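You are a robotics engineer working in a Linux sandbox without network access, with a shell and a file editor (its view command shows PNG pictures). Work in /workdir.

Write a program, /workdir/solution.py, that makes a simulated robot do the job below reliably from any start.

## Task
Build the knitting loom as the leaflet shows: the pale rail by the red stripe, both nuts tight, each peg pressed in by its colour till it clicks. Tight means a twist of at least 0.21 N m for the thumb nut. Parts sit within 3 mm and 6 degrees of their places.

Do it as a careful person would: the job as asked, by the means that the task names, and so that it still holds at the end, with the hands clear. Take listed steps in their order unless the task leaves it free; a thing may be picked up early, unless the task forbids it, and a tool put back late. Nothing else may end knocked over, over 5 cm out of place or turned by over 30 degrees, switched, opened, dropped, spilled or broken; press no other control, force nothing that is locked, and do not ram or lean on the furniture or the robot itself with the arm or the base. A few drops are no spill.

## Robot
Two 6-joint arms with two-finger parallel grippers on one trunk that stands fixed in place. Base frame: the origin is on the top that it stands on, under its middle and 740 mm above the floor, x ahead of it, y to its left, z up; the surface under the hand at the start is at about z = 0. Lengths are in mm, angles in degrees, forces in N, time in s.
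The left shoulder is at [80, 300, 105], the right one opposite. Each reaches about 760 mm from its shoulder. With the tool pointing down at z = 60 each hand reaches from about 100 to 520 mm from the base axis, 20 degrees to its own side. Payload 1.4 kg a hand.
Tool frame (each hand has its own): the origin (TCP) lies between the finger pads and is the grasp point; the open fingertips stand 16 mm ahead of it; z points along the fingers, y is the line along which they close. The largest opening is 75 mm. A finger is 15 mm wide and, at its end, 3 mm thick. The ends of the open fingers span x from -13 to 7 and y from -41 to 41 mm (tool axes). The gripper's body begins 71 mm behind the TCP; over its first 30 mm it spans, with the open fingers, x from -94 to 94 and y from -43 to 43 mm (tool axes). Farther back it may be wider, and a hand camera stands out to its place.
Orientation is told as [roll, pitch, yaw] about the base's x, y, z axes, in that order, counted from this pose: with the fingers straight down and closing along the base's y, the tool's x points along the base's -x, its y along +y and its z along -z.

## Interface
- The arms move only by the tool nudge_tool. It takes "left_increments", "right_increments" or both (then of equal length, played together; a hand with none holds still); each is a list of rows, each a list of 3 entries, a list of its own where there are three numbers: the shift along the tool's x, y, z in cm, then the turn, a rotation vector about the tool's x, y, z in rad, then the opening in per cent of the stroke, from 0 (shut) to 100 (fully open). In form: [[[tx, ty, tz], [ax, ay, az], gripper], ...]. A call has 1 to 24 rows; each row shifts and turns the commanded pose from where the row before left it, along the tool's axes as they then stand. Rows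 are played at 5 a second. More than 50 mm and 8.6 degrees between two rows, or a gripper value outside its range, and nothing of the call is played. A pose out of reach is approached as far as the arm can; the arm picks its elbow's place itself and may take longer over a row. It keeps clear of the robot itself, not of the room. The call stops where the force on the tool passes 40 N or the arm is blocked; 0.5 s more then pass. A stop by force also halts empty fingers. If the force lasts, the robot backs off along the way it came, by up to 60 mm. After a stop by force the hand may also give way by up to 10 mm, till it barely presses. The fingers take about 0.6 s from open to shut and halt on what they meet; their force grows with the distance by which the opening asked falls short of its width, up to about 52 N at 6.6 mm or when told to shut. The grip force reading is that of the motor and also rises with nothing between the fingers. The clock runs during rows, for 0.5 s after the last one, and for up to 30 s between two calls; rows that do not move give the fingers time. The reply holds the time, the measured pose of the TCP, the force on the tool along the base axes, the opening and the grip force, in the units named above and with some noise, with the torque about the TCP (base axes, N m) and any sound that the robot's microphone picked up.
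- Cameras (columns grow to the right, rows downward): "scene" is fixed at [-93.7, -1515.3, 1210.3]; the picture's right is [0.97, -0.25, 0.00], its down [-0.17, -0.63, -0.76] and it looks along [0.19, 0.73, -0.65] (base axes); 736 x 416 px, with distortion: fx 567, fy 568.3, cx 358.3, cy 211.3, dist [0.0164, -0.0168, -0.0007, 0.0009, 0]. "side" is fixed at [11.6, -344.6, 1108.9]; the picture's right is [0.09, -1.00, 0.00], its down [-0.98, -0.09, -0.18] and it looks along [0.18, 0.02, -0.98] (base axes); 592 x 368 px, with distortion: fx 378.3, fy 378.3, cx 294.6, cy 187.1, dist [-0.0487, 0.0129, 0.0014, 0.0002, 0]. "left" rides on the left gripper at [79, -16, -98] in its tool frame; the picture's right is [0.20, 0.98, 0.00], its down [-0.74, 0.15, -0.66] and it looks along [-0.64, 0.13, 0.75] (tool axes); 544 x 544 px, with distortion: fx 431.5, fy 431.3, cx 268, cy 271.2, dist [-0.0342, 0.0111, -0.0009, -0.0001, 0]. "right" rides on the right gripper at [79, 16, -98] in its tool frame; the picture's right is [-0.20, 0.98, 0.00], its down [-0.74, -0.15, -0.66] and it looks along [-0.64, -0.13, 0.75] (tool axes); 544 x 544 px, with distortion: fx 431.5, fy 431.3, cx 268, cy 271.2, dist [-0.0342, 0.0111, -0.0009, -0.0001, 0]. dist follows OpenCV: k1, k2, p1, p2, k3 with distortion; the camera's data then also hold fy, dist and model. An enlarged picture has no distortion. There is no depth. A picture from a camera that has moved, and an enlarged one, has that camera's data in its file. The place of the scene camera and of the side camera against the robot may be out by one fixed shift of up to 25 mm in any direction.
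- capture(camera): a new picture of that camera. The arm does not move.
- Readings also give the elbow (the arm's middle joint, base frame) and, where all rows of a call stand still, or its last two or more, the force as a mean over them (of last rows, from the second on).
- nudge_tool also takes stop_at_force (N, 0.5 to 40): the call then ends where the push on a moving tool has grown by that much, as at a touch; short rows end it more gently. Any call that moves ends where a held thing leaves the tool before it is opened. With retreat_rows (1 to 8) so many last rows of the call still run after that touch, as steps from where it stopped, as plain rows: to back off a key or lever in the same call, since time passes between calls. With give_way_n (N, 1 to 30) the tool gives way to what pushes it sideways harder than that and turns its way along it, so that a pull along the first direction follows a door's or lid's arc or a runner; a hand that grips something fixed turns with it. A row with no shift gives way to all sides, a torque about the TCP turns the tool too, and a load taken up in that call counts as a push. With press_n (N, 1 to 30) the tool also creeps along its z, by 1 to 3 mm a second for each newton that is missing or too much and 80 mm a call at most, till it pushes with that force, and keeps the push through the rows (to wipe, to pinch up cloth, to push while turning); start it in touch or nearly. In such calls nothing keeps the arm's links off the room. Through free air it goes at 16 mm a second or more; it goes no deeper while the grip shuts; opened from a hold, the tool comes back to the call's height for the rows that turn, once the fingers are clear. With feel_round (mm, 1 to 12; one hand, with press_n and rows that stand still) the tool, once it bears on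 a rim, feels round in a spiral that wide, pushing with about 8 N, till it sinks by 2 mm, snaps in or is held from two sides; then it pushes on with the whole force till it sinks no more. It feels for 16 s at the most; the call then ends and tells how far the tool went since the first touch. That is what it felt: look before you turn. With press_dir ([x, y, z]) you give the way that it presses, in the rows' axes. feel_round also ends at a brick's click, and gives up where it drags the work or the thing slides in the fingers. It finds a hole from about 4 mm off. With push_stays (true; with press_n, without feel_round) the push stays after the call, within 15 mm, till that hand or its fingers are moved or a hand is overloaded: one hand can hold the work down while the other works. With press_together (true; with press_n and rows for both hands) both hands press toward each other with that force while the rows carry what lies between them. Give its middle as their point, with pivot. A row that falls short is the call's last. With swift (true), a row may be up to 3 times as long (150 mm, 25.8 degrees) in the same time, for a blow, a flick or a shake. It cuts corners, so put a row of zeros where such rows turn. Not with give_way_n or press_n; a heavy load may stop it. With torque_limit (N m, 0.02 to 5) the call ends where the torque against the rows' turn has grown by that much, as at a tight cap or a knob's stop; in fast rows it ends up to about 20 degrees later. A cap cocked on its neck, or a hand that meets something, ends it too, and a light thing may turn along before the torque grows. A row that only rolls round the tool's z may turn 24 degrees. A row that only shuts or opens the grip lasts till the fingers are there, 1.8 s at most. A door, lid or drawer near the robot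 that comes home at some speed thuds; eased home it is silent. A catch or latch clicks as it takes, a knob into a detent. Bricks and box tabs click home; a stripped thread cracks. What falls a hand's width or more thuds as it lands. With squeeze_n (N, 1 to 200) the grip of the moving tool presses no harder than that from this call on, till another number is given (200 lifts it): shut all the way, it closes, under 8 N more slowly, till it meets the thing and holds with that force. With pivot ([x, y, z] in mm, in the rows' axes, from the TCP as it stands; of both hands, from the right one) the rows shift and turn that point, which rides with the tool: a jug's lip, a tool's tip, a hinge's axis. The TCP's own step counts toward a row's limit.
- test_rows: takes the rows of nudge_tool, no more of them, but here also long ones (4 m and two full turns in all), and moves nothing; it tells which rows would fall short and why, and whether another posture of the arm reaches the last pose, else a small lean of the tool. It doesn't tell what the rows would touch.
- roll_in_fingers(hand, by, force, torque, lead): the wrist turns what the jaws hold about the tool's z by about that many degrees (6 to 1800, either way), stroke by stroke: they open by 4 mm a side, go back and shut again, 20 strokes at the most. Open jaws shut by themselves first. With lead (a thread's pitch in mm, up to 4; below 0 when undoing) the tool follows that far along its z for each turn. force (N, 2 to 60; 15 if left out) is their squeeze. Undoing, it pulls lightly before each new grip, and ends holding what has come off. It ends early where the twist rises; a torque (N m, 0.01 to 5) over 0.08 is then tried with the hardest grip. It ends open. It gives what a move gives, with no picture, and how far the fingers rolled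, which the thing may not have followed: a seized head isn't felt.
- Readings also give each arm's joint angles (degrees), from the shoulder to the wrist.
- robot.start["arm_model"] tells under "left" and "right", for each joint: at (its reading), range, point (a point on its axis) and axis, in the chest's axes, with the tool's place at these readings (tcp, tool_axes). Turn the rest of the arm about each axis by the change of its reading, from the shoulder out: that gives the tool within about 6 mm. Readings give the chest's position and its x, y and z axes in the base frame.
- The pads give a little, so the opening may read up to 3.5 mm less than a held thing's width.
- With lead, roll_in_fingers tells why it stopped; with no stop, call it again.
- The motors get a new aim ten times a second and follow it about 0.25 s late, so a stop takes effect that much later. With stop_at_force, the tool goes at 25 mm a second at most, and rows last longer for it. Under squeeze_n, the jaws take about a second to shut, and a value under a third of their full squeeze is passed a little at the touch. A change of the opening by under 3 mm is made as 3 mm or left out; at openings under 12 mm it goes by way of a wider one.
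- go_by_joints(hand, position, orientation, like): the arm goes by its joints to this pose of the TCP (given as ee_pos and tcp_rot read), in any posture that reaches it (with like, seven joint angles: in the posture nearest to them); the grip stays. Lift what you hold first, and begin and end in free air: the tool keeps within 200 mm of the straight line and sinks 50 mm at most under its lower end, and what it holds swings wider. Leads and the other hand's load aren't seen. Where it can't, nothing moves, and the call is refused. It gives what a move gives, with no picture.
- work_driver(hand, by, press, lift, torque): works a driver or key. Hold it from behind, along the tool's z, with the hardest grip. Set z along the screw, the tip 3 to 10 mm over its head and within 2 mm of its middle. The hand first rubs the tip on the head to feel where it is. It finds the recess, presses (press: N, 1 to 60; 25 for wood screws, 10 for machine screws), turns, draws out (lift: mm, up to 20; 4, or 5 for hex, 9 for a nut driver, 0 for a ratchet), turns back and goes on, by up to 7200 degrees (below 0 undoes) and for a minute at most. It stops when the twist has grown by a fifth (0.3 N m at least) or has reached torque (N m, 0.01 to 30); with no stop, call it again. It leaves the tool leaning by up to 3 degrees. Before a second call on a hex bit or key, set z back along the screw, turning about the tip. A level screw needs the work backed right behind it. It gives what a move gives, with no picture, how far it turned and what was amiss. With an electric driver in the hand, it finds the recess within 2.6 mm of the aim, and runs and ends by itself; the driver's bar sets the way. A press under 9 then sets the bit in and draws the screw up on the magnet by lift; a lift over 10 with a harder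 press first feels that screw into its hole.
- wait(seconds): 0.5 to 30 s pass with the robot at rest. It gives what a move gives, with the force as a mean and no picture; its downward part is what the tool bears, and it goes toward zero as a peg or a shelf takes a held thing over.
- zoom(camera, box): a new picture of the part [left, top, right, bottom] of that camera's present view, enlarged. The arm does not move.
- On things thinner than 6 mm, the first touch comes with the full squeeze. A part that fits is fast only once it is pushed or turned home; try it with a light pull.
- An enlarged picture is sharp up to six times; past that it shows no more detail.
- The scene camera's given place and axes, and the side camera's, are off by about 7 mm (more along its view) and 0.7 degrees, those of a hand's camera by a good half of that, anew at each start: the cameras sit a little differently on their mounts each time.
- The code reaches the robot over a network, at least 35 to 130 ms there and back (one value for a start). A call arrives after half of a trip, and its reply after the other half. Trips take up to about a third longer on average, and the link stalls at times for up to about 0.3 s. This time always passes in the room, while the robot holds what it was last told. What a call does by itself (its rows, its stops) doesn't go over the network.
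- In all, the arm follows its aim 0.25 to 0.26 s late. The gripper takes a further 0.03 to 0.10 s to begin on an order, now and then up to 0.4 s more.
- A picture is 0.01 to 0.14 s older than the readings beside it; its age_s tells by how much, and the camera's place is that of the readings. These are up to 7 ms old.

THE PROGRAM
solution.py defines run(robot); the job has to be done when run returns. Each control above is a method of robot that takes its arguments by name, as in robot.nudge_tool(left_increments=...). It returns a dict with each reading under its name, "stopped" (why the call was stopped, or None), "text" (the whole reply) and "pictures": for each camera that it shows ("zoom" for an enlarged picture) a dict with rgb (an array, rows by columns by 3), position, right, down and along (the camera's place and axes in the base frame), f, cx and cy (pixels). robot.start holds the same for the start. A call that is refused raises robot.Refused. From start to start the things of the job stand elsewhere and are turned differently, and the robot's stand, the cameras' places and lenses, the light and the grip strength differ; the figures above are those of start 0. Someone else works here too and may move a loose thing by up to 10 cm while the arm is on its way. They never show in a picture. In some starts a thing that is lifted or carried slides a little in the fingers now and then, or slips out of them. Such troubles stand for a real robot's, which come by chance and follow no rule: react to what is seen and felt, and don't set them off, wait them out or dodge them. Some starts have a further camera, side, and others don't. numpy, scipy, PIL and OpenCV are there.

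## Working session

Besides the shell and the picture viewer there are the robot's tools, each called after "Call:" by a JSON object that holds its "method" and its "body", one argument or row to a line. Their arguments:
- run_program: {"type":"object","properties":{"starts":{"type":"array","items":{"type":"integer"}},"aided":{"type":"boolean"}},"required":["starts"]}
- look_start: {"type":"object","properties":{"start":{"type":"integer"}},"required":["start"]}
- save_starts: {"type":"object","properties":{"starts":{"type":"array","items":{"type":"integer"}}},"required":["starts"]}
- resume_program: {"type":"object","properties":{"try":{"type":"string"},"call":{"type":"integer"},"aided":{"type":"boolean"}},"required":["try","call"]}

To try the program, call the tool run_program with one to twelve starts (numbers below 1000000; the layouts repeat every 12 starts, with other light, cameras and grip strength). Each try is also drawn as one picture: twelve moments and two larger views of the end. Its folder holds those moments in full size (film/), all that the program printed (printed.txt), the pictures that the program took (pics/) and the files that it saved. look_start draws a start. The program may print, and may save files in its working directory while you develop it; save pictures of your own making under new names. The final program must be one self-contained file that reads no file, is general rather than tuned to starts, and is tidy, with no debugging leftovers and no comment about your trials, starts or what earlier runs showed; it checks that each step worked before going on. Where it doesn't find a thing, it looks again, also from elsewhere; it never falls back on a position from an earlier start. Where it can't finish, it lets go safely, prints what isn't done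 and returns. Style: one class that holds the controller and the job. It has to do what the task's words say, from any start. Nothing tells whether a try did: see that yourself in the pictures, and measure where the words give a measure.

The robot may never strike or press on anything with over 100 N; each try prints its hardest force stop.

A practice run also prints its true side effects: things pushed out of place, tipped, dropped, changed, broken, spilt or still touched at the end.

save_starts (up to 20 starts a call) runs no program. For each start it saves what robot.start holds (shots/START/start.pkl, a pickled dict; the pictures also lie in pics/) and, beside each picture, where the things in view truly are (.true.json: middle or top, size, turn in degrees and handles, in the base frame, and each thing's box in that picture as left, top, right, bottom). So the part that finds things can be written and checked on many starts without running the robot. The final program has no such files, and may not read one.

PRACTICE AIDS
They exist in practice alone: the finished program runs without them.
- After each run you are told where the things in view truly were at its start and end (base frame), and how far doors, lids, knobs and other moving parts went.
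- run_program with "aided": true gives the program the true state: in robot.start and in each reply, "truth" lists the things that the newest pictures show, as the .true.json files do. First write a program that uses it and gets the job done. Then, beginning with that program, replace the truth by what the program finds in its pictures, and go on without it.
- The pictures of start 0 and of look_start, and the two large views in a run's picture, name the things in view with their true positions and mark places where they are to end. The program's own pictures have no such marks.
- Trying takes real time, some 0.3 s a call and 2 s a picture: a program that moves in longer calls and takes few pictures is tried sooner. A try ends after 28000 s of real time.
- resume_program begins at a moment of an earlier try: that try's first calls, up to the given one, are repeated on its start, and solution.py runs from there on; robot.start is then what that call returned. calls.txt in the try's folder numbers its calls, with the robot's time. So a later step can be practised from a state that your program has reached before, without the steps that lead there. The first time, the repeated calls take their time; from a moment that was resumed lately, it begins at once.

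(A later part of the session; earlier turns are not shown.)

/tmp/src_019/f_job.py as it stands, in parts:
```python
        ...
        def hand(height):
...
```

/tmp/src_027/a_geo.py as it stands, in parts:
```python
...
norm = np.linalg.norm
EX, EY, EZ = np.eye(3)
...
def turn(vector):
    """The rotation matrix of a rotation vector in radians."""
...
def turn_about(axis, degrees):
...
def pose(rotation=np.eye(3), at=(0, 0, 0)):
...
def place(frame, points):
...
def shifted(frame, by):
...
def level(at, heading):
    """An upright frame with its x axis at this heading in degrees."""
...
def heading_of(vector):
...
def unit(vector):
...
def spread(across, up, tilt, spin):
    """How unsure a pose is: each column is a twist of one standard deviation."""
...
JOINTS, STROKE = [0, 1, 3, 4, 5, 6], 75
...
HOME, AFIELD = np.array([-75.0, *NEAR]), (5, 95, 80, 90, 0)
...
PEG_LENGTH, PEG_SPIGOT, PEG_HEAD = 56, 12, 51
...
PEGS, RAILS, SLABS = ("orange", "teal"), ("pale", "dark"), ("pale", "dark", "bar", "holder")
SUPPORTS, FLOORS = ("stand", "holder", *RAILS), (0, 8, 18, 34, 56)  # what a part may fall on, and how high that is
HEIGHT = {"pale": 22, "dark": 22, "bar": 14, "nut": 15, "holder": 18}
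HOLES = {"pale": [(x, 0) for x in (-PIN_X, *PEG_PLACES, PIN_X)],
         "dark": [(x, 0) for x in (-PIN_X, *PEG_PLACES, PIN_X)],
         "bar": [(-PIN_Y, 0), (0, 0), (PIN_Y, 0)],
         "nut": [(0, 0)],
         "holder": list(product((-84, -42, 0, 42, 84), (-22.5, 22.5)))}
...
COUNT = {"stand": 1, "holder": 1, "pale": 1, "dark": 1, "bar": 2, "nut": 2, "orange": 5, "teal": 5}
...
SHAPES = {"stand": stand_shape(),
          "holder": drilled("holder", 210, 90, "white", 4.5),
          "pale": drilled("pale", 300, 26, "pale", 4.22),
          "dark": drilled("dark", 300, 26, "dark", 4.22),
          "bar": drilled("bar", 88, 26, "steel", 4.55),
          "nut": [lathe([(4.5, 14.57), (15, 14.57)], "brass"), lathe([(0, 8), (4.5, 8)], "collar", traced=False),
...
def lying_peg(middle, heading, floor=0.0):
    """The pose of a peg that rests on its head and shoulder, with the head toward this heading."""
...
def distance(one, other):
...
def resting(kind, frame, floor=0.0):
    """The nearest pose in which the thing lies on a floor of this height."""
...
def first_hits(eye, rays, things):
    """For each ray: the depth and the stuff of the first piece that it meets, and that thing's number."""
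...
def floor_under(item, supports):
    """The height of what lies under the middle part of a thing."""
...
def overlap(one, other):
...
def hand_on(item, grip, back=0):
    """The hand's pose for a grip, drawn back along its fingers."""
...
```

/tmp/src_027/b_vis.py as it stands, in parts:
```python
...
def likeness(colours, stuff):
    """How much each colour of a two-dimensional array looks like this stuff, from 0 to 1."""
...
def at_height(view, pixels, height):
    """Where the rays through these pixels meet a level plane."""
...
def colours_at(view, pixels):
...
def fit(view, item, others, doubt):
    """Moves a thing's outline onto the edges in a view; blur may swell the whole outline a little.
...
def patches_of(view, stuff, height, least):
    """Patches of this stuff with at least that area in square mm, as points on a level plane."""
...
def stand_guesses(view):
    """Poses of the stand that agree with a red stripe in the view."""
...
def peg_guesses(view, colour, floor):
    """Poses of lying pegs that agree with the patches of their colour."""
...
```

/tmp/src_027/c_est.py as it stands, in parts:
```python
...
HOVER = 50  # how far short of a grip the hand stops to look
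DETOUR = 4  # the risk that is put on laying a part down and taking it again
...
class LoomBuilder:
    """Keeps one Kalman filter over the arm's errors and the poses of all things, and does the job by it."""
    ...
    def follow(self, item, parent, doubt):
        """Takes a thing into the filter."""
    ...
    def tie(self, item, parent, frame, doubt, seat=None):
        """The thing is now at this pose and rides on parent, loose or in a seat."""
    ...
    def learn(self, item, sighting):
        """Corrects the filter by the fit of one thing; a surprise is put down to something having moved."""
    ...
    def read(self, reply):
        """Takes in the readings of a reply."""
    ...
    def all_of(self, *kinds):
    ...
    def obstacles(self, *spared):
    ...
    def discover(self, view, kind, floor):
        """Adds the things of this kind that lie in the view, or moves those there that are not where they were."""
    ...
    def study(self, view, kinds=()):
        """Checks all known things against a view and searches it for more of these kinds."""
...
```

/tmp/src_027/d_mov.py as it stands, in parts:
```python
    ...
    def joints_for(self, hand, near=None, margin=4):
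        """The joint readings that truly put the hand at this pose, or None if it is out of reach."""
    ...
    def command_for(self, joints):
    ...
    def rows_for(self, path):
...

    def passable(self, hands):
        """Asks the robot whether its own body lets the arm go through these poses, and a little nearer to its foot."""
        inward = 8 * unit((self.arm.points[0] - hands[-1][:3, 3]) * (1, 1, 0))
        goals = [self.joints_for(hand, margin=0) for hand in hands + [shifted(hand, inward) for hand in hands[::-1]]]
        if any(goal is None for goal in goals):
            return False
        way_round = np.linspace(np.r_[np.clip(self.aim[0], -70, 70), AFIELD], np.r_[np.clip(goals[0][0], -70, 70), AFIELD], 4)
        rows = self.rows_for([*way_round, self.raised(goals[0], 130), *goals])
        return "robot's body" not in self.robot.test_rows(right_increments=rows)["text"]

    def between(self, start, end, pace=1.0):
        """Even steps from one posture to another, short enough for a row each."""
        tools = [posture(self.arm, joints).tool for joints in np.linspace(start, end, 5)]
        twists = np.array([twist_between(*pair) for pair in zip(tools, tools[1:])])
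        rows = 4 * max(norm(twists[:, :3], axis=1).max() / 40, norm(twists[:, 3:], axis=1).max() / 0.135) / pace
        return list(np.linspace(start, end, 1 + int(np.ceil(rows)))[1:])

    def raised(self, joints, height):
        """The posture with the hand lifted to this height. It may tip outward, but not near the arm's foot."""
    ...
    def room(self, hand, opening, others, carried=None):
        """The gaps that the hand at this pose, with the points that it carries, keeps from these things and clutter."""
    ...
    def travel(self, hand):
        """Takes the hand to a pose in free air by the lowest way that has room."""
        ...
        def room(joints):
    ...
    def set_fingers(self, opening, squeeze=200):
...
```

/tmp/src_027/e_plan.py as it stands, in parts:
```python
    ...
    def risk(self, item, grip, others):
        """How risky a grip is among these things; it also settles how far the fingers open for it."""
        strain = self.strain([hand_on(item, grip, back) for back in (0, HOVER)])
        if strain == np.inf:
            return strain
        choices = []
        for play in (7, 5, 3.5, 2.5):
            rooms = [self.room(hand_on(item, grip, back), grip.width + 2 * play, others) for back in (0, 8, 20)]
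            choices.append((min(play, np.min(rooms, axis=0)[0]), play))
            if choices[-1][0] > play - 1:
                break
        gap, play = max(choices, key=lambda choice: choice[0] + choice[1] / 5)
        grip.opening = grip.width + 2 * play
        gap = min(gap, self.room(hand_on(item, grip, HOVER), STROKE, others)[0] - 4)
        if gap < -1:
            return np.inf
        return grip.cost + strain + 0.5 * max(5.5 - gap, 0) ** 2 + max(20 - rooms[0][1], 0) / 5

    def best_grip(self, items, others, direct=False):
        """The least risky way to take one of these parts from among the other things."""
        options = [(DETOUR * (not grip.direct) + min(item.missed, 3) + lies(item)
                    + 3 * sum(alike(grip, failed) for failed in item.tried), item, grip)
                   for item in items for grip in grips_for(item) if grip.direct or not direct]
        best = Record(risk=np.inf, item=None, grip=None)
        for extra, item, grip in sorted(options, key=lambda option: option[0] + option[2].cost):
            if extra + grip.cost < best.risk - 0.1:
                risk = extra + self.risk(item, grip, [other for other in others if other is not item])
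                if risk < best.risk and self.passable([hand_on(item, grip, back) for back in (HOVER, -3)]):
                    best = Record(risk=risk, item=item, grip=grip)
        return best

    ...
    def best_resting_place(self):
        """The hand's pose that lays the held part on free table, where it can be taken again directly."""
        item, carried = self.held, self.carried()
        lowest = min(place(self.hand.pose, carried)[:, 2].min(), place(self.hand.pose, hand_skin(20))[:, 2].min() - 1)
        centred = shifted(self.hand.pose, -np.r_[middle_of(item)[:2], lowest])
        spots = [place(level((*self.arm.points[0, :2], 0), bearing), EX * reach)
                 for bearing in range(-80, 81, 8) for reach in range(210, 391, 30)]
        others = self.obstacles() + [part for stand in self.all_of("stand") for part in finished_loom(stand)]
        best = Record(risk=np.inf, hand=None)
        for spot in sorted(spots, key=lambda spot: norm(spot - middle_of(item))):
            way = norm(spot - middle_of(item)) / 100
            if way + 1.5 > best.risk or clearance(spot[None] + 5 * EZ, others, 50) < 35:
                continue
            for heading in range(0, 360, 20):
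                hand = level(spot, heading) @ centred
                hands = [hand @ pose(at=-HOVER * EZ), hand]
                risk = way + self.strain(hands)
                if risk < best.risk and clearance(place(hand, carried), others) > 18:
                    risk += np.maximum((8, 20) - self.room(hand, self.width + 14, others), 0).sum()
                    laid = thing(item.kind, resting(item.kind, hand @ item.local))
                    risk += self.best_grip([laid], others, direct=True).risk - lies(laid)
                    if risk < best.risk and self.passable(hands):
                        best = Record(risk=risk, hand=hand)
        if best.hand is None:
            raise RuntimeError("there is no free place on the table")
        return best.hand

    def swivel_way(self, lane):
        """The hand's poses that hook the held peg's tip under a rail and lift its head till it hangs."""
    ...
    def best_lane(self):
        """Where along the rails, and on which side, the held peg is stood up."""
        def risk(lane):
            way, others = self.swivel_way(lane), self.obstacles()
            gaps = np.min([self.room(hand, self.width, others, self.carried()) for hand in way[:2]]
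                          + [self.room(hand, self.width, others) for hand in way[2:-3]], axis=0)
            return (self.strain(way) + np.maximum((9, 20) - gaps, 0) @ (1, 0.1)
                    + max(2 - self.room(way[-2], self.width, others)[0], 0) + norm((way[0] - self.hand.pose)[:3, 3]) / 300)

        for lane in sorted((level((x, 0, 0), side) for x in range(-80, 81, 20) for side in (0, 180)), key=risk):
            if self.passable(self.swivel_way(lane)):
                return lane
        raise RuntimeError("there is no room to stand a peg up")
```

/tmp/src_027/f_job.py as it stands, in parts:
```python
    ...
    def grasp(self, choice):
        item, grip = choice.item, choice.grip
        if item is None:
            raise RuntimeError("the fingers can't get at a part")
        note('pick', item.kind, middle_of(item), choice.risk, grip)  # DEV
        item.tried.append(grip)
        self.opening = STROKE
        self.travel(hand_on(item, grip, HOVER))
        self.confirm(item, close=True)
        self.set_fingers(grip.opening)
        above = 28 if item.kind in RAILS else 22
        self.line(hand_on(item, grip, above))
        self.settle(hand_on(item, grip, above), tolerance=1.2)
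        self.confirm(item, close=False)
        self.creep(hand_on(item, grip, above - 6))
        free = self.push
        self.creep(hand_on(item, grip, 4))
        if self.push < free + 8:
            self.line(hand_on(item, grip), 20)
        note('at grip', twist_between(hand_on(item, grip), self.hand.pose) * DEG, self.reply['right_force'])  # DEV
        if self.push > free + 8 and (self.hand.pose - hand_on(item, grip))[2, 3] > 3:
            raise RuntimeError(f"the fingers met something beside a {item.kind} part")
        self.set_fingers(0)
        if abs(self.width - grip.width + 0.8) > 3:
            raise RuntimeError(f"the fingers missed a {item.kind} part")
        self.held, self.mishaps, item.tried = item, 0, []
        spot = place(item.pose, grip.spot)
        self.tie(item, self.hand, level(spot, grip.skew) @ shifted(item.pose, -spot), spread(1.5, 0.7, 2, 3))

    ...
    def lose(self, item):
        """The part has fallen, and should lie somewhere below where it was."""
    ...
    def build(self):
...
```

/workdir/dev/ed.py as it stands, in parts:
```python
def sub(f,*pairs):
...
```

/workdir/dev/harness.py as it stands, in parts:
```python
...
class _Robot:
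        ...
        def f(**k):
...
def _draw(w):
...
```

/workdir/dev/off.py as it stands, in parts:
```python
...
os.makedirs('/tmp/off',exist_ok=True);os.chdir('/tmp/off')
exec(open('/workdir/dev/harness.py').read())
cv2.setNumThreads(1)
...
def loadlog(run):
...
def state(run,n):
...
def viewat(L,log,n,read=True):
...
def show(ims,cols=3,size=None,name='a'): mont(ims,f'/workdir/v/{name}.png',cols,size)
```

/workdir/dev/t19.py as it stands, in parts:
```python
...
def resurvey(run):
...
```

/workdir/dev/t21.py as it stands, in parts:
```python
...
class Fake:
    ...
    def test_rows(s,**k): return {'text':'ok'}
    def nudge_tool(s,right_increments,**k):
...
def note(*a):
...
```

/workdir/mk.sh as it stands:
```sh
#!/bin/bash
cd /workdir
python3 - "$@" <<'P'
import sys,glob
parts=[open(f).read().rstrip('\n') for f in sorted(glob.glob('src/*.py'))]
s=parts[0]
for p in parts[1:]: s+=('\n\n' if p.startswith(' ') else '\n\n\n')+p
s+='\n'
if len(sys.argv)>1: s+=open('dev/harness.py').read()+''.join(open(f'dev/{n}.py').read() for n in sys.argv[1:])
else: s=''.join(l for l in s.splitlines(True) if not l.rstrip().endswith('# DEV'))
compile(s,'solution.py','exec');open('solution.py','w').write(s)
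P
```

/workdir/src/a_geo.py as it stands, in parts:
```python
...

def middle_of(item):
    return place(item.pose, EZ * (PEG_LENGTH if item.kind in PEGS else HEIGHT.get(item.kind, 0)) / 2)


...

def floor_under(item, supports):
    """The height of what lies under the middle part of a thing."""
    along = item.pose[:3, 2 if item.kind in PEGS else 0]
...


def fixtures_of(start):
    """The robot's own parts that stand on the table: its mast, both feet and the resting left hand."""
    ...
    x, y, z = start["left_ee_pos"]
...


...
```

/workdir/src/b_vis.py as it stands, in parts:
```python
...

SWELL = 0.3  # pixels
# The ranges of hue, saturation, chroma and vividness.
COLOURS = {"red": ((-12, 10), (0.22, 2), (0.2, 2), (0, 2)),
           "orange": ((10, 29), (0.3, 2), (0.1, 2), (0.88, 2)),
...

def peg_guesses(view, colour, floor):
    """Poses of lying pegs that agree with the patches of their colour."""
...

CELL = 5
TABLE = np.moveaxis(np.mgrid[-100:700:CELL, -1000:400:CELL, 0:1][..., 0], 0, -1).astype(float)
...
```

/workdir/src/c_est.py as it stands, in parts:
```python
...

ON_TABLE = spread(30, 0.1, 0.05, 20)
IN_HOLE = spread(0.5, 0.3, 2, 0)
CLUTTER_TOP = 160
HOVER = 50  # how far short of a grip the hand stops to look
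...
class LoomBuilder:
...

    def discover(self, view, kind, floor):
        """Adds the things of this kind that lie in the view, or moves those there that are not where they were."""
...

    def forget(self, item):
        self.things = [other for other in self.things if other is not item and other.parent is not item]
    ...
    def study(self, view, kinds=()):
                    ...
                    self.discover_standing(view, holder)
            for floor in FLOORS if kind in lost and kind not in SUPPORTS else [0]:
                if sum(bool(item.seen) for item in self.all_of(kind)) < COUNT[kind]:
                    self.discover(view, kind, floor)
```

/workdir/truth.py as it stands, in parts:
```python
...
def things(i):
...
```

```bash
cd /workdir && cat dev/ed.py && cat > /tmp/p3.py <<'E'
import sys; sys.path.insert(0,'/workdir/dev')
from ed import sub
sub('d_mov.py', ('    def passable(self, hands):', '    def between(self'), '''    def hindrance(self, hands, opening=None):
        """The risk that the robot's own body keeps the arm from these poses; it is asked with the fingers so open."""
        if opening and not -4 < self.opening - opening < 20:
            self.set_fingers(opening)
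        for margin, risk in ((8, 0), (3, DETOUR)):
            beside = [shifted(hand, margin * way) for hand in hands[:2] for way in (EX, EY, -EX, -EY)]
            goals = [self.joints_for(hand, margin=0) for hand in beside + hands]
            if all(goal is not None for goal in goals):
                ends = [np.r_[np.clip(joints[0], -70, 70), AFIELD] for joints in (self.aim, goals[0])]
                rows = self.rows_for([*np.linspace(*ends, 4), self.raised(goals[0], 130), *goals])
                if "robot's body" not in self.robot.test_rows(right_increments=rows)["text"]:
                    return risk
        return np.inf

''')
sub('e_plan.py', '''        gap = min(gap, self.room(hand_on(item, grip, HOVER), STROKE, others)[0] - 4)
''', '''        gap = min(gap, self.room(hand_on(item, grip, HOVER), STROKE, others)[0] - 4,
                  *(self.room(hand_on(item, grip), grip.width + rest, others)[0] for rest in (0, play)))
''', '''                if risk < best.risk and self.passable([hand_on(item, grip, back) for back in (HOVER, -3)]):
''', '''                if risk < best.risk:
                    risk += self.hindrance([hand_on(item, grip, back) for back in (HOVER, -3)], grip.opening)
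                if risk < best.risk:
''', '''                    if risk < best.risk and self.passable(hands):
''', '''                    if risk < best.risk and not self.hindrance(hands):
''', '''            if self.passable(self.swivel_way(lane)):
''', '''            if not self.hindrance(self.swivel_way(lane)):
''')
sub('d_mov.py', 'if opening and not -4 <', 'if opening and not self.held and not -4 <')
sub('f_job.py', '''        self.opening = STROKE
        self.travel(hand_on(item, grip, HOVER))
''', '''        self.opening = grip.opening if self.hindrance([hand_on(item, grip, HOVER)], STROKE) else STROKE
        self.travel(hand_on(item, grip, HOVER))
''')
E
python3 /tmp/p3.py; grep -n "passable" src/*.py dev/*.py; sed -n '/def hindrance/,/def between/p' src/d_mov.py
```

```text
def sub(f,*pairs):
    p=f'/workdir/src/{f}.py' if '/' not in f else f;s=open(p).read()
    for a,b in zip(pairs[::2],pairs[1::2]):
        if isinstance(a,tuple):
            i=s.index(a[0]);j=s.index(a[1],i+1) if a[1] else len(s);s=s[:i]+b+s[j:]
        else:
            assert s.count(a)==1,(f,a,s.count(a));s=s.replace(a,b)
    open(p,'w').write(s)
src/d_mov.py:98:    def passable(self, hands):
src/e_plan.py:40:                if risk < best.risk and self.passable([hand_on(item, grip, back) for back in (HOVER, -3)]):
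src/e_plan.py:95:                    if risk < best.risk and self.passable(hands):
src/e_plan.py:118:            if self.passable(self.swivel_way(lane)):
dev/off.py:20:    L.searches=0;L.passable=bool
dev/t21.py:30:    L=state(s,48);del L.passable;L.robot=Fake(L);L.trouble=None;L.mishaps=0;t0=time.time();L.build();print(s,L.robot.n,round(time.time()-t0))Traceback (most recent call last):
  File "/tmp/p3.py", line 3, in <module>
    sub('d_mov.py', ('    def passable(self, hands):', '    def between(self'), '''    def hindrance(self, hands, opening=None):
    ~~~^^^^^^^^^^^^^^^^^^^^^^^^^^^^^^^^^^^^^^^^^^^^^^^^^^^^^^^^^^^^^^^^^^^^^^^^^^^^^^^^^^^^^^^^^^^^^^^^^^^^^^^^^^^^^^^^^^^^^^^^^
            """The risk that the robot's own body keeps the arm from these poses; it is asked with the fingers so open."""
            ^^^^^^^^^^^^^^^^^^^^^^^^^^^^^^^^^^^^^^^^^^^^^^^^^^^^^^^^^^^^^^^^^^^^^^^^^^^^^^^^^^^^^^^^^^^^^^^^^^^^^^^^^^^^^^
    ...<11 lines>...
    
    
    ''')
    ^^^^
  File "/workdir/dev/ed.py", line 2, in sub
    p=f'/workdir/src/{f}.py' if '/' not in f else f;s=open(p).read()
                                                      ~~~~^^^
FileNotFoundError: [Errno 2] No such file or directory: '/workdir/src/d_mov.py.py'
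```

```bash
cd /workdir && sed -i "s/sub('\([a-z_]*\)\.py'/sub('\1'/" /tmp/p3.py && python3 /tmp/p3.py && sed -i 's/L.passable=bool/L.hindrance=lambda *a:0/' dev/off.py && sed -i 's/del L.passable/del L.hindrance/' dev/t21.py && cat > /tmp/p4.py <<'E'
import sys; sys.path.insert(0,'/workdir/dev')
from ed import sub
sub('a_geo', ('def floor_under(item, supports):', 'def fixtures_of'), '''def bears(supports, item, floor):
    """Whether there is a floor of this height under a thing's middle, or under the lower end of a leaning peg."""
    along = item.pose[:3, 2 if item.kind in PEGS else 0]
    shifts = (-16, 0, 16) if abs(along[2]) < 0.1 else np.array([18, 26, 34]) * -np.sign(along[2])
    spots = [np.r_[(middle_of(item) + shift * along)[:2], 200] for shift in shifts]
    return not floor or abs(max(200 - first_hits(spot, -EZ[None], supports)[0][0] for spot in spots) - floor) < 1


''', '''def middle_of(item):''', '''def peg_along(middle, axis):
    return pose(turn_about(EZ, heading_of(axis)) @ turn(np.arccos(axis[2]) * EY), middle - axis * PEG_LENGTH / 2)


def middle_of(item):''')
sub('b_vis', ('def peg_guesses(view, colour, floor):', 'CELL = 5'), '''def streaks_of(view, colour, height):
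    """The two ends, on a level plane, of each streak of this colour that is as wide as a peg."""
    for points in patches_of(view, colour, height, 120):
        for _ in range(3):
            if len(points) < 40:
                break
            lanes = []
            for heading in range(0, 180, 6):
                across = points @ turn_about(EZ, heading)[:, 1]
                lanes += [abs(across - offset) < 6.5 for offset in np.arange(across.min(), across.max(), 2)]
            streak = points[max(lanes, key=np.sum)]
            middle = streak.mean(0)
            along, across = np.linalg.svd(streak - middle, full_matrices=False)[2][:2]
            run = (streak - middle) @ along
            yield middle + np.outer((run.min(), run.max()), along)
            points = points[abs((points - middle) @ across) > 11]


def lying_guesses(view, colour, floor):
    """Poses of lying pegs that agree with the streaks of their colour."""
    for first, last in streaks_of(view, colour, floor + 7):
        along = unit(last - first)
        middles = [first + 30 * along, last - 30 * along] if abs(norm(last - first) - 60) > 8 else [(first + last) / 2]
        for way, middle in product((along, -along), middles):
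            yield lying_peg(middle, heading_of(way), floor)


def leaning_guesses(view, colour, floor):
    """Poses of pegs that have one end on this floor and agree with the streaks of their colour."""
    eye, length = view.camera[:3, 3], PEG_LENGTH - 10
    for streak in streaks_of(view, colour, floor + 5):
        for first, last in permutations(streak):
            low, ray = first + 5 * unit(last - first), unit(last + 7 * unit(first - last) - eye)
            nearest = eye + ray * ((low - eye) @ ray) - low
            for way in (-1, 1):
                axis = unit(nearest + way * ray * np.sqrt(max(length ** 2 - nearest @ nearest, 25)))
                if axis[2] > 0.15:
                    yield from (peg_along(low + axis * length / 2, head) for head in (axis, -axis))


def drilled_guesses(view, kind, floor):
    """Poses of a rail, bar, nut or the holder that put its holes on holes in the view."""
    spots, weights = [], []
    for rim in view.holes:
        points = at_height(view, rim, floor + HEIGHT[kind])
        radii = norm(points - points.mean(0), axis=1)
        around = colours_at(view, (rim.mean(0) + 1.7 * (rim - rim.mean(0)))[None])
        wood = {name: likeness(around, name).mean() for name in RAILS}
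        if wood.get(kind, 1) > 0.3 and 3 < radii.min() and radii.max() < 7 and norm(points[0] - view.camera[:3, 3]) < 560:
            spots.append(points.mean(0) - HEIGHT[kind] * EZ)
            weights.append(1 if kind in RAILS or max(wood.values()) < 0.8 else 0.6)  # steel may mirror wood
    if kind == "nut":
        return [level(spot, 0) for spot in spots]
    model, guesses = np.array([(x, y, 0.0) for x, y in HOLES[kind]]), []
    for (a, b), (c, d) in product(combinations(spots, 2), permutations(model, 2)):
        if norm(d - c) < 100 and abs(norm(b - a) / norm(d - c) - 1) < 0.06:
            guess = level((a + b) / 2, heading_of(b - a) - heading_of(d - c)) @ pose(at=-(c + d) / 2)
            gaps = norm(place(guess, model)[:, None] - np.array(spots), axis=2)
            guesses.append(((np.maximum(1 - (gaps / 6) ** 2, 0) * weights).max(1).sum(), guess))
    kept = []
    for votes, guess in sorted(guesses, key=lambda entry: -entry[0]):
        rivals = [(more - votes, norm(other[:3, 3] - guess[:3, 3])) for more, other in kept]
        if votes > 1.4 and not any(gap < 10 or (gap < SHAPES[kind][0].radius and lead > 0.8) for lead, gap in rivals):
            kept.append((votes, guess))
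    return [guess for _, guess in kept[:12]]


def guesses_at(view, kind, floor, fallen):
    if kind == "stand":
        return stand_guesses(view)
    if kind in PEGS:
        return [*lying_guesses(view, kind, floor), *(leaning_guesses(view, kind, floor) if fallen else [])]
    return drilled_guesses(view, kind, floor)


def detect(view, kind, others, doubt, fallen):
    """The fits of all things of this kind that show clearly in a view; a fallen part may rest on other things."""
    supports, fits = [item for item in others if item.kind in SUPPORTS], []
    for floor in FLOORS if fallen else [0]:
        for guess in (thing(kind, frame) for frame in guesses_at(view, kind, floor, fallen)):
            if bears(supports, guess, floor):
                leans = kind in PEGS and abs(guess.pose[2, 2]) > 0.1
                sighting = fit(view, guess, others, LEANING if leans else doubt)
                sighting.item = thing(kind, sighting.pose if leans else resting(kind, sighting.pose, floor))
                sighting.doubt = LEANING if leans else ON_TABLE
                sighting.support -= 0.08 * sighting.count * leans
                if (sighting.count >= 40 and sighting.share > 0.65 + 0.1 * leans
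                        or kind in PEGS and not leans and sighting.count >= 28 and sighting.share > 0.85):
                    fits.append(sighting)
    fits.sort(key=lambda sighting: -sighting.support)
    room, found = 12 if kind in PEGS else SHAPES[kind][0].radius, []
    while fits:
        best = fits.pop(0)
        if not any(12 < distance(rival.item, best.item) < room and rival.support > 0.93 * best.support for rival in fits):
            found.append(best)
        fits = [other for other in fits if distance(other.item, best.item) > room]
    return found


''', '''SWELL = 0.3  # pixels
''', '''SWELL = 0.3  # pixels
ON_TABLE, IN_HOLE, LEANING = spread(30, 0.1, 0.05, 20), spread(0.5, 0.3, 2, 0), spread(5, 4, 8, 8)
''')
sub('c_est', '''ON_TABLE = spread(30, 0.1, 0.05, 20)
IN_HOLE = spread(0.5, 0.3, 2, 0)
''', '', ('    def discover(self, view, kind, floor):', '    def forget'), '''    def discover(self, view, kind, fallen):
        """Adds the things of this kind that lie in the view, or moves those there that are not where they were."""
        view.camera = self.camera.pose
        doubt = spread(3, 1, 0.5, 4) if self.all_of("stand") else spread(6, 6, 3, 3)
        sure = [item for item in self.things if item.seen or (item.seen is None and item.kind != kind)]
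        for sighting in detect(view, kind, [self.hand, *sure], doubt, fallen):
            found = sighting.item
            if any(item.kind == kind and overlap(found, item) for item in sure):
                continue
            strays = [item for item in self.all_of(kind) if not item.seen and item.parent is self.table]
            full = len(self.all_of(kind)) >= COUNT[kind]
            strays = [item for item in strays
                      if overlap(found, item) or distance(item, found) < (150 if full or item.missed else 20)]
            if strays:
                found = min(strays, key=lambda item: distance(item, sighting.item) - 100 * item.missed)
                self.tie(found, self.table, sighting.item.pose, sighting.doubt)
            elif full:
                continue
            else:
                self.things.append(self.follow(found, self.table, sighting.doubt))
            self.learn(found, sighting)
            found.seen, found.missed = True, 0
            self.trace(view, found, sighting, "new")  # DEV
            if fallen:
                break

''', '''            for floor in FLOORS if kind in lost and kind not in SUPPORTS else [0]:
                if sum(bool(item.seen) for item in self.all_of(kind)) < COUNT[kind]:
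                    self.discover(view, kind, floor)
''', '''            if sum(bool(item.seen) for item in self.all_of(kind)) < COUNT[kind]:
                self.discover(view, kind, fallen=(kind in lost or self.searches > 0) and kind not in SUPPORTS)
''')
sub('c_est', '''                self.tie(found, self.table, sighting.item.pose, sighting.doubt)
''', '''                about = level((0, 0, 0), 180 * (kind in SLABS and found.pose[:, 0] @ sighting.pose[:, 0] < 0))
                sighting.pose = sighting.pose @ about
                self.tie(found, self.table, sighting.item.pose @ about, sighting.doubt)
''')
E
python3 /tmp/p4.py; cat > dev/t23.py <<'E'
exec(open('/workdir/dev/off.py').read())
run='027_start144';log=loadlog(run);L=state(run,496);note=print
lost=L.held;L.held=None;L.read(log[496][2]);L.lose(lost);ims=[]
for n in range(497,519):
    if log[n-1][0] in('capture','zoom'):
        w=viewat(L,log,n);t0=time.time();L.study(w,['orange'] if not ims else ());print(n,round(time.time()-t0,1),lost.seen,middle_of(lost),lost.pose[:3,2]);ims.append(_draw(w))
c=L.best_grip([lost],L.obstacles());print(c.risk,c.grip)
show(ims[:3],3,500)
E
python3 dev/t23.py; python3 dev/t19.py 027_start151 025_start137 027_start144
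```

```text
500 1.1 True [ 234.06 -537.3    24.85] [ 0.51 -0.86  0.05]
505 1.2 True [ 221.7  -517.97   44.9 ] [-0.   -0.02  1.  ]
506 0.1 True [ 221.79 -518.35   44.42] [-0.01 -0.02  1.  ]
512 0.2 True [ 221.74 -517.12   45.74] [-0.01 -0.02  1.  ]
surprise holder table 51.225137201238276 143 0.958041958041958 [ 2.05 -0.52  0.71 -0.04 -0.18 -0.18]
518 0.2 None [ 221.74 -517.2    45.65] [-0.01 -0.02  1.  ]
0.0624763509165909 namespace(spot=array([ 0.,  0., 51.]), heading=280, skew=0, lean=8, width=16, cost=np.float64(0.0), direct=True, opening=30)
151 18 [] []Traceback (most recent call last):
  File "/workdir/dev/t19.py", line 20, in <module>
    print(run[-3:],len(L.things),out,tw,flush=True);pickle.dump(L.__dict__,open(f'/tmp/off/S{run[-3:]}.pk','wb'))
                                                    ~~~~~~~~~~~^^^^^^^^^^^^^^^^^^^^^^^^^^^^^^^^^^^^^^^^^^^^^^^^^^
AttributeError: Can't get local object 'state.<locals>.<lambda>'
```

```bash
cd /workdir && sed -i "s/pickle.dump(L.__dict__,/pickle.dump({k:v for k,v in L.__dict__.items() if k!='hindrance'},/" dev/t19.py && (python3 dev/t19.py 025_start137 027_start144 027_start145 027_start146 027_start147 027_start148 & python3 dev/t19.py 027_start149 027_start150 027_start152 027_start153 027_start154 027_start155; wait); cat > dev/drop.py <<'E'
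def main(robot):
    L = LoomBuilder(robot); dice = np.random.default_rng(int(abs(robot.start['right_ee_pos'][2]) * 10) + int(robot.start['left_ee_pos'][2] * 1000))
    play0, pick0, armed = LoomBuilder.play, LoomBuilder.pick, [False]
    def pick(self, choice):
        pick0(self, choice); armed[0] = dice.random() < (0.3 if choice.item.kind in RAILS else 0.45)
    def play(self, path, **k):
        if not (armed[0] and self.held): return play0(self, path, **k)
        armed[0] = False; n = min(int(dice.integers(1, 7)), len(path) - 2); part = path[:n + 2]; rows = self.rows_for(part)
        for r in rows[n:]: r[2] = min(100, (self.width + 6) / .75)
        self.read(robot.nudge_tool(right_increments=rows)); self.aim, self.sent = part[-1], self.command_for(part[-1])
        play0(self, [self.aim] * 3); note('DROP', self.held.kind, n, self.hand.pose[:3, 3])
        raise RuntimeError('test drop ' + self.held.kind)
    LoomBuilder.play, LoomBuilder.pick = play, pick
    p0 = LoomBuilder.persist; LoomBuilder.persist = lambda s, a, b, tries=30: p0(s, a, lambda: b() or s.searches > 3, tries) and s.searches <= 3
    L.build()
E
./mk.sh drop; timeout 280 python3 dev/t21.py 027_start148 2>&1 | tail -12
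```

```text
137 18 [] []
149 18 [] []
144 18 [] []
150 18 [] []
152 18 [] []
145 14 [('orange', (243.0, -508.0), [84.0, 31.0]), ('teal', (243.0, -550.0), [122.0, -27.0]), ('orange', (288.0, -550.0), [39.0, 73.0]), ('teal', (243.0, -592.0), [122.0, 15.0])] []
153 18 [] []
146 18 [] []
147 18 [] []
154 18 [] []
155 18 [] []
148 18 [] []
   put down [180.52  68.67  21.56]
   put down [ 419.84 -451.35   17.05]
   pick teal [ 354.38 -691.64    6.84] 6.826659957770387
   put down [ 360.59 -538.49   17.56]
   pick orange [ 142.52 -387.17    6.86] 6.1408285453947515
   put down [ 177.42 -474.07   17.05]
The loom is built.
027_start148 708 77
```

```bash
cd /workdir && grep -h survey runs/027_start*/notes.txt | cut -c1-140 | sort | uniq -c; cat > dev/t24.py <<'E'
exec(open('/workdir/dev/t19.py').read())
d0=LoomBuilder.discover
def discover(s,view,kind,fallen):
    d0(s,view,kind,fallen)
    if kind=='holder': print(s.joints.round(),[(t.pose[:2,3].round(),round(heading_of(t.pose[:3,0])),t.seen,t.missed) for t in s.all_of('holder')],[(f.count,round(f.share,2)) for k,f,_,_ in view.fits if k=='holder'])
LoomBuilder.discover=discover;ims=[];LoomBuilder.record=lambda s,w:ims.append(_draw(w))
L,T=resurvey(sys.argv[1]);print([(t.kind,middle_of(t).round()) for t in L.all_of('holder')]);show([ims[i] for i in (0,7,8,10,19,20)],3,500)
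E
python3 dev/t24.py 027_start145
```

```text
      1 [48 t58] survey {'stand': 1, 'holder': 1, 'pale': 1, 'dark': 1, 'bar': 1, 'nut': 2, 'orange': 5, 'teal': 5}
      1 [48 t58] survey {'stand': 1, 'holder': 1, 'pale': 1, 'dark': 1, 'bar': 2, 'nut': 2, 'orange': 5, 'teal': 5}
      2 [48 t59] survey {'stand': 1, 'holder': 1, 'pale': 1, 'dark': 1, 'bar': 2, 'nut': 2, 'orange': 5, 'teal': 5}
      5 [48 t60] survey {'stand': 1, 'holder': 1, 'pale': 1, 'dark': 1, 'bar': 2, 'nut': 2, 'orange': 5, 'teal': 5}
      1 [48 t62] survey {'stand': 1, 'holder': 1, 'pale': 1, 'dark': 1, 'bar': 1, 'nut': 2, 'orange': 5, 'teal': 5}
      2 [48 t62] survey {'stand': 1, 'holder': 1, 'pale': 1, 'dark': 1, 'bar': 2, 'nut': 2, 'orange': 5, 'teal': 5}
[-12.  -5. 106.  78.  90.  38.] [] []
[ 24. -28. 121.  64.  90.   1.] [(array([ 524., -303.]), -87, True, 0)] [(80, np.float64(0.66))]
[  9.   1. 101.  83.  67. -17.] [(array([ 524., -303.]), -87, None, 0)] [(0, 0.0)]
[ 50.   1. 101.  83. 114.  15.] [(array([ 524., -302.]), -87, False, 1)] [(111, np.float64(0.32))]
[ 44.  -5. 106.  78.  91. -71.] [(array([ 524., -302.]), -87, None, 1)] [(0, 0.0)]
[  45.  -28.  120.   84.   90. -108.] [(array([ 524., -303.]), -87, None, 1)] [(0, 0.0)]
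[  -0.  -28.  120.   85.   90. -108.] [(array([ 524., -303.]), -87, None, 1)] [(0, 0.0)]
[ -50.  -28.  120.   85.   90. -108.] [(array([ 524., -303.]), -87, None, 1)] [(0, 0.0)]
[-75. -15. 107.  85.  90.  -1.] [(array([ 524., -303.]), -87, None, 1)] [(0, 0.0)]
[-80.  -5.  83.  84.  90.  -0.] [(array([ 524., -303.]), -87, None, 1)] [(0, 0.0)]
[-55.  -5.  84.  83.  90.  -0.] [(array([ 524., -303.]), -87, None, 1)] [(0, 0.0)]
[-28.  -5.  84.  83.  90.  -0.] [(array([ 524., -303.]), -87, False, 2)] [(80, np.float64(0.24))]
[-1. -4. 83. 83. 90. -0.] [(array([ 408., -243.]), -92, True, 0)] [(151, np.float64(0.15)), (72, np.float64(0.65))]
[28. -5. 84. 83. 90.  0.] [(array([ 408., -243.]), -92, False, 1)] [(136, np.float64(0.27))]
[52. -4. 83. 83. 90. -1.] [(array([ 408., -243.]), -92, None, 1)] [(28, np.float64(0.04))]
[77. -5. 84. 83. 90.  0.] [(array([ 408., -243.]), -92, None, 1)] [(0, 0.0)]
[ 77. -15. 107.  85.  91.  -0.] [(array([ 408., -243.]), -92, None, 1)] [(0, 0.0)]
[ 47. -15. 107.  85.  90.   0.] [(array([ 408., -243.]), -92, False, 2)] [(76, np.float64(0.05))]
[ 15. -15. 107.  85.  90.   1.] [(array([ 408., -243.]), -92, False, 3)] [(143, np.float64(0.05))]
[-15. -15. 107.  85.  91.   0.] [(array([ 408., -243.]), -92, False, 4)] [(107, np.float64(0.02))]
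[-45. -15. 107.  85.  90.  -0.] [(array([ 408., -243.]), -92, None, 4)] [(0, 0.0)]
[-45. -28. 120.  85.  90. 107.] [(array([ 408., -243.]), -92, None, 4)] [(0, 0.0)]
[  0. -28. 120.  85.  89. 108.] [(array([ 408., -243.]), -92, False, 5)] [(91, np.float64(0.0))]
[ 49. -28. 120.  86.  90. 107.] [(array([ 408., -243.]), -92, None, 5)] [(40, np.float64(0.1))]
[-12.  -5. 106.  78.  90.  38.] [(array([ 408., -243.]), -92, False, 6)] [(161, np.float64(0.19))]
[ 24. -28. 121.  64.  90.   1.] [(array([ 524., -301.]), -87, True, 0)] [(168, np.float64(0.11)), (81, np.float64(0.68))]
[ 50.   1. 101.  83. 114.  15.] [(array([ 524., -301.]), -87, False, 1)] [(111, np.float64(0.31))]
[ 44.  -5. 106.  78.  91. -71.] [(array([ 524., -301.]), -87, None, 1)] [(0, 0.0)]
[  45.  -28.  120.   84.   90. -108.] [(array([ 524., -301.]), -87, None, 1)] [(0, 0.0)]
[  -0.  -28.  120.   85.   90. -108.] [(array([ 524., -301.]), -87, None, 1)] [(0, 0.0)]
[ -50.  -28.  120.   85.   90. -108.] [(array([ 524., -301.]), -87, None, 1)] [(0, 0.0)]
[-75. -15. 107.  85.  90.  -1.] [(array([ 524., -301.]), -87, None, 1)] [(0, 0.0)]
[-80.  -5.  83.  84.  90.  -0.] [(array([ 524., -301.]), -87, None, 1)] [(0, 0.0)]
[-55.  -5.  84.  83.  90.  -0.] [(array([ 524., -301.]), -87, None, 1)] [(0, 0.0)]
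[-28.  -5.  84.  83.  90.  -0.] [(array([ 524., -301.]), -87, False, 2)] [(80, np.float64(0.24))]
[-1. -4. 83. 83. 90. -0.] [(array([ 408., -242.]), -92, True, 0)] [(150, np.float64(0.16)), (72, np.float64(0.68))]
[28. -5. 84. 83. 90.  0.] [(array([ 408., -242.]), -92, False, 1)] [(137, np.float64(0.27))]
[52. -4. 83. 83. 90. -1.] [(array([ 408., -242.]), -92, None, 1)] [(31, np.float64(0.0))]
[77. -5. 84. 83. 90.  0.] [(array([ 408., -242.]), -92, None, 1)] [(0, 0.0)]
[ 77. -15. 107.  85.  91.  -0.] [(array([ 408., -242.]), -92, None, 1)] [(0, 0.0)]
[ 47. -15. 107.  85.  90.   0.] [(array([ 408., -242.]), -92, False, 2)] [(75, np.float64(0.07))]
[ 15. -15. 107.  85.  90.   1.] [(array([ 408., -242.]), -92, False, 3)] [(143, np.float64(0.05))]
[-15. -15. 107.  85.  91.   0.] [(array([ 408., -242.]), -92, False, 4)] [(105, np.float64(0.0))]
[-45. -15. 107.  85.  90.  -0.] [(array([ 408., -242.]), -92, None, 4)] [(0, 0.0)]
[-45. -28. 120.  85.  90. 107.] [(array([ 408., -242.]), -92, None, 4)] [(0, 0.0)]
[  0. -28. 120.  85.  89. 108.] [(array([ 408., -242.]), -92, False, 5)] [(91, np.float64(0.0))]
[ 49. -28. 120.  86.  90. 107.] [(array([ 408., -242.]), -92, None, 5)] [(40, np.float64(0.05))]
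[('holder', array([ 408., -242.,    9.]))]
```

View /workdir/v/a.png

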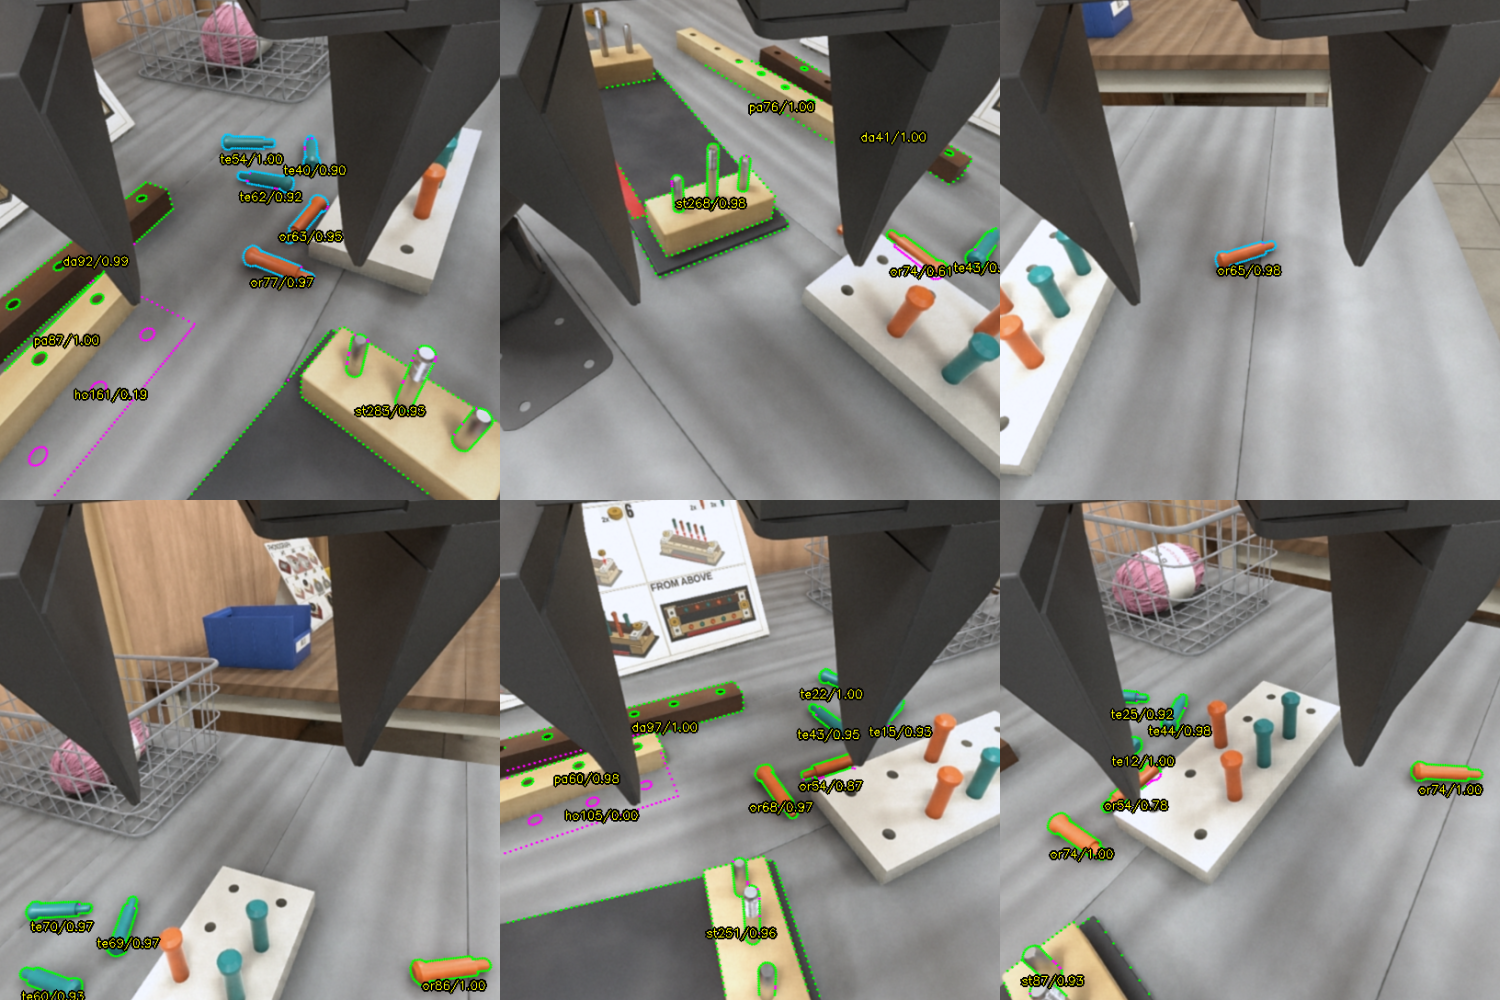

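```bash
cd /workdir && cat > /tmp/p5.py <<'E'
import sys; sys.path.insert(0,'/workdir/dev')
from ed import sub
sub('b_vis', "else 0.6)  # steel may mirror wood", 'else 0.6 * (kind == "bar"))  # steel may mirror wood')
sub('c_est', '''            strays = [item for item in strays
                      if overlap(found, item) or distance(item, found) < (150 if full or item.missed else 20)]
''', '''            strays = [item for item in strays
                      if overlap(found, item) or distance(item, found) < 20 + 130 * max(full, item.missed)]
''')
E
python3 /tmp/p5.py; (python3 dev/t19.py 025_start137 027_start145 025_start13{2,3,4,5,6,8} & python3 dev/t19.py 027_start151 025_start139 025_start14{0,1,2,3} 027_start149; wait); ./mk.sh drop
```

```text
137 18 [] []
151 18 [] []
145 18 [] []
139 18 [] []
132 18 [] []
140 18 [] []
133 18 [] []
141 18 [] []
134 18 [] []
142 18 [] []
135 18 [] []
143 18 [] []
136 18 [] []
149 18 [] []
138 18 [] []
```

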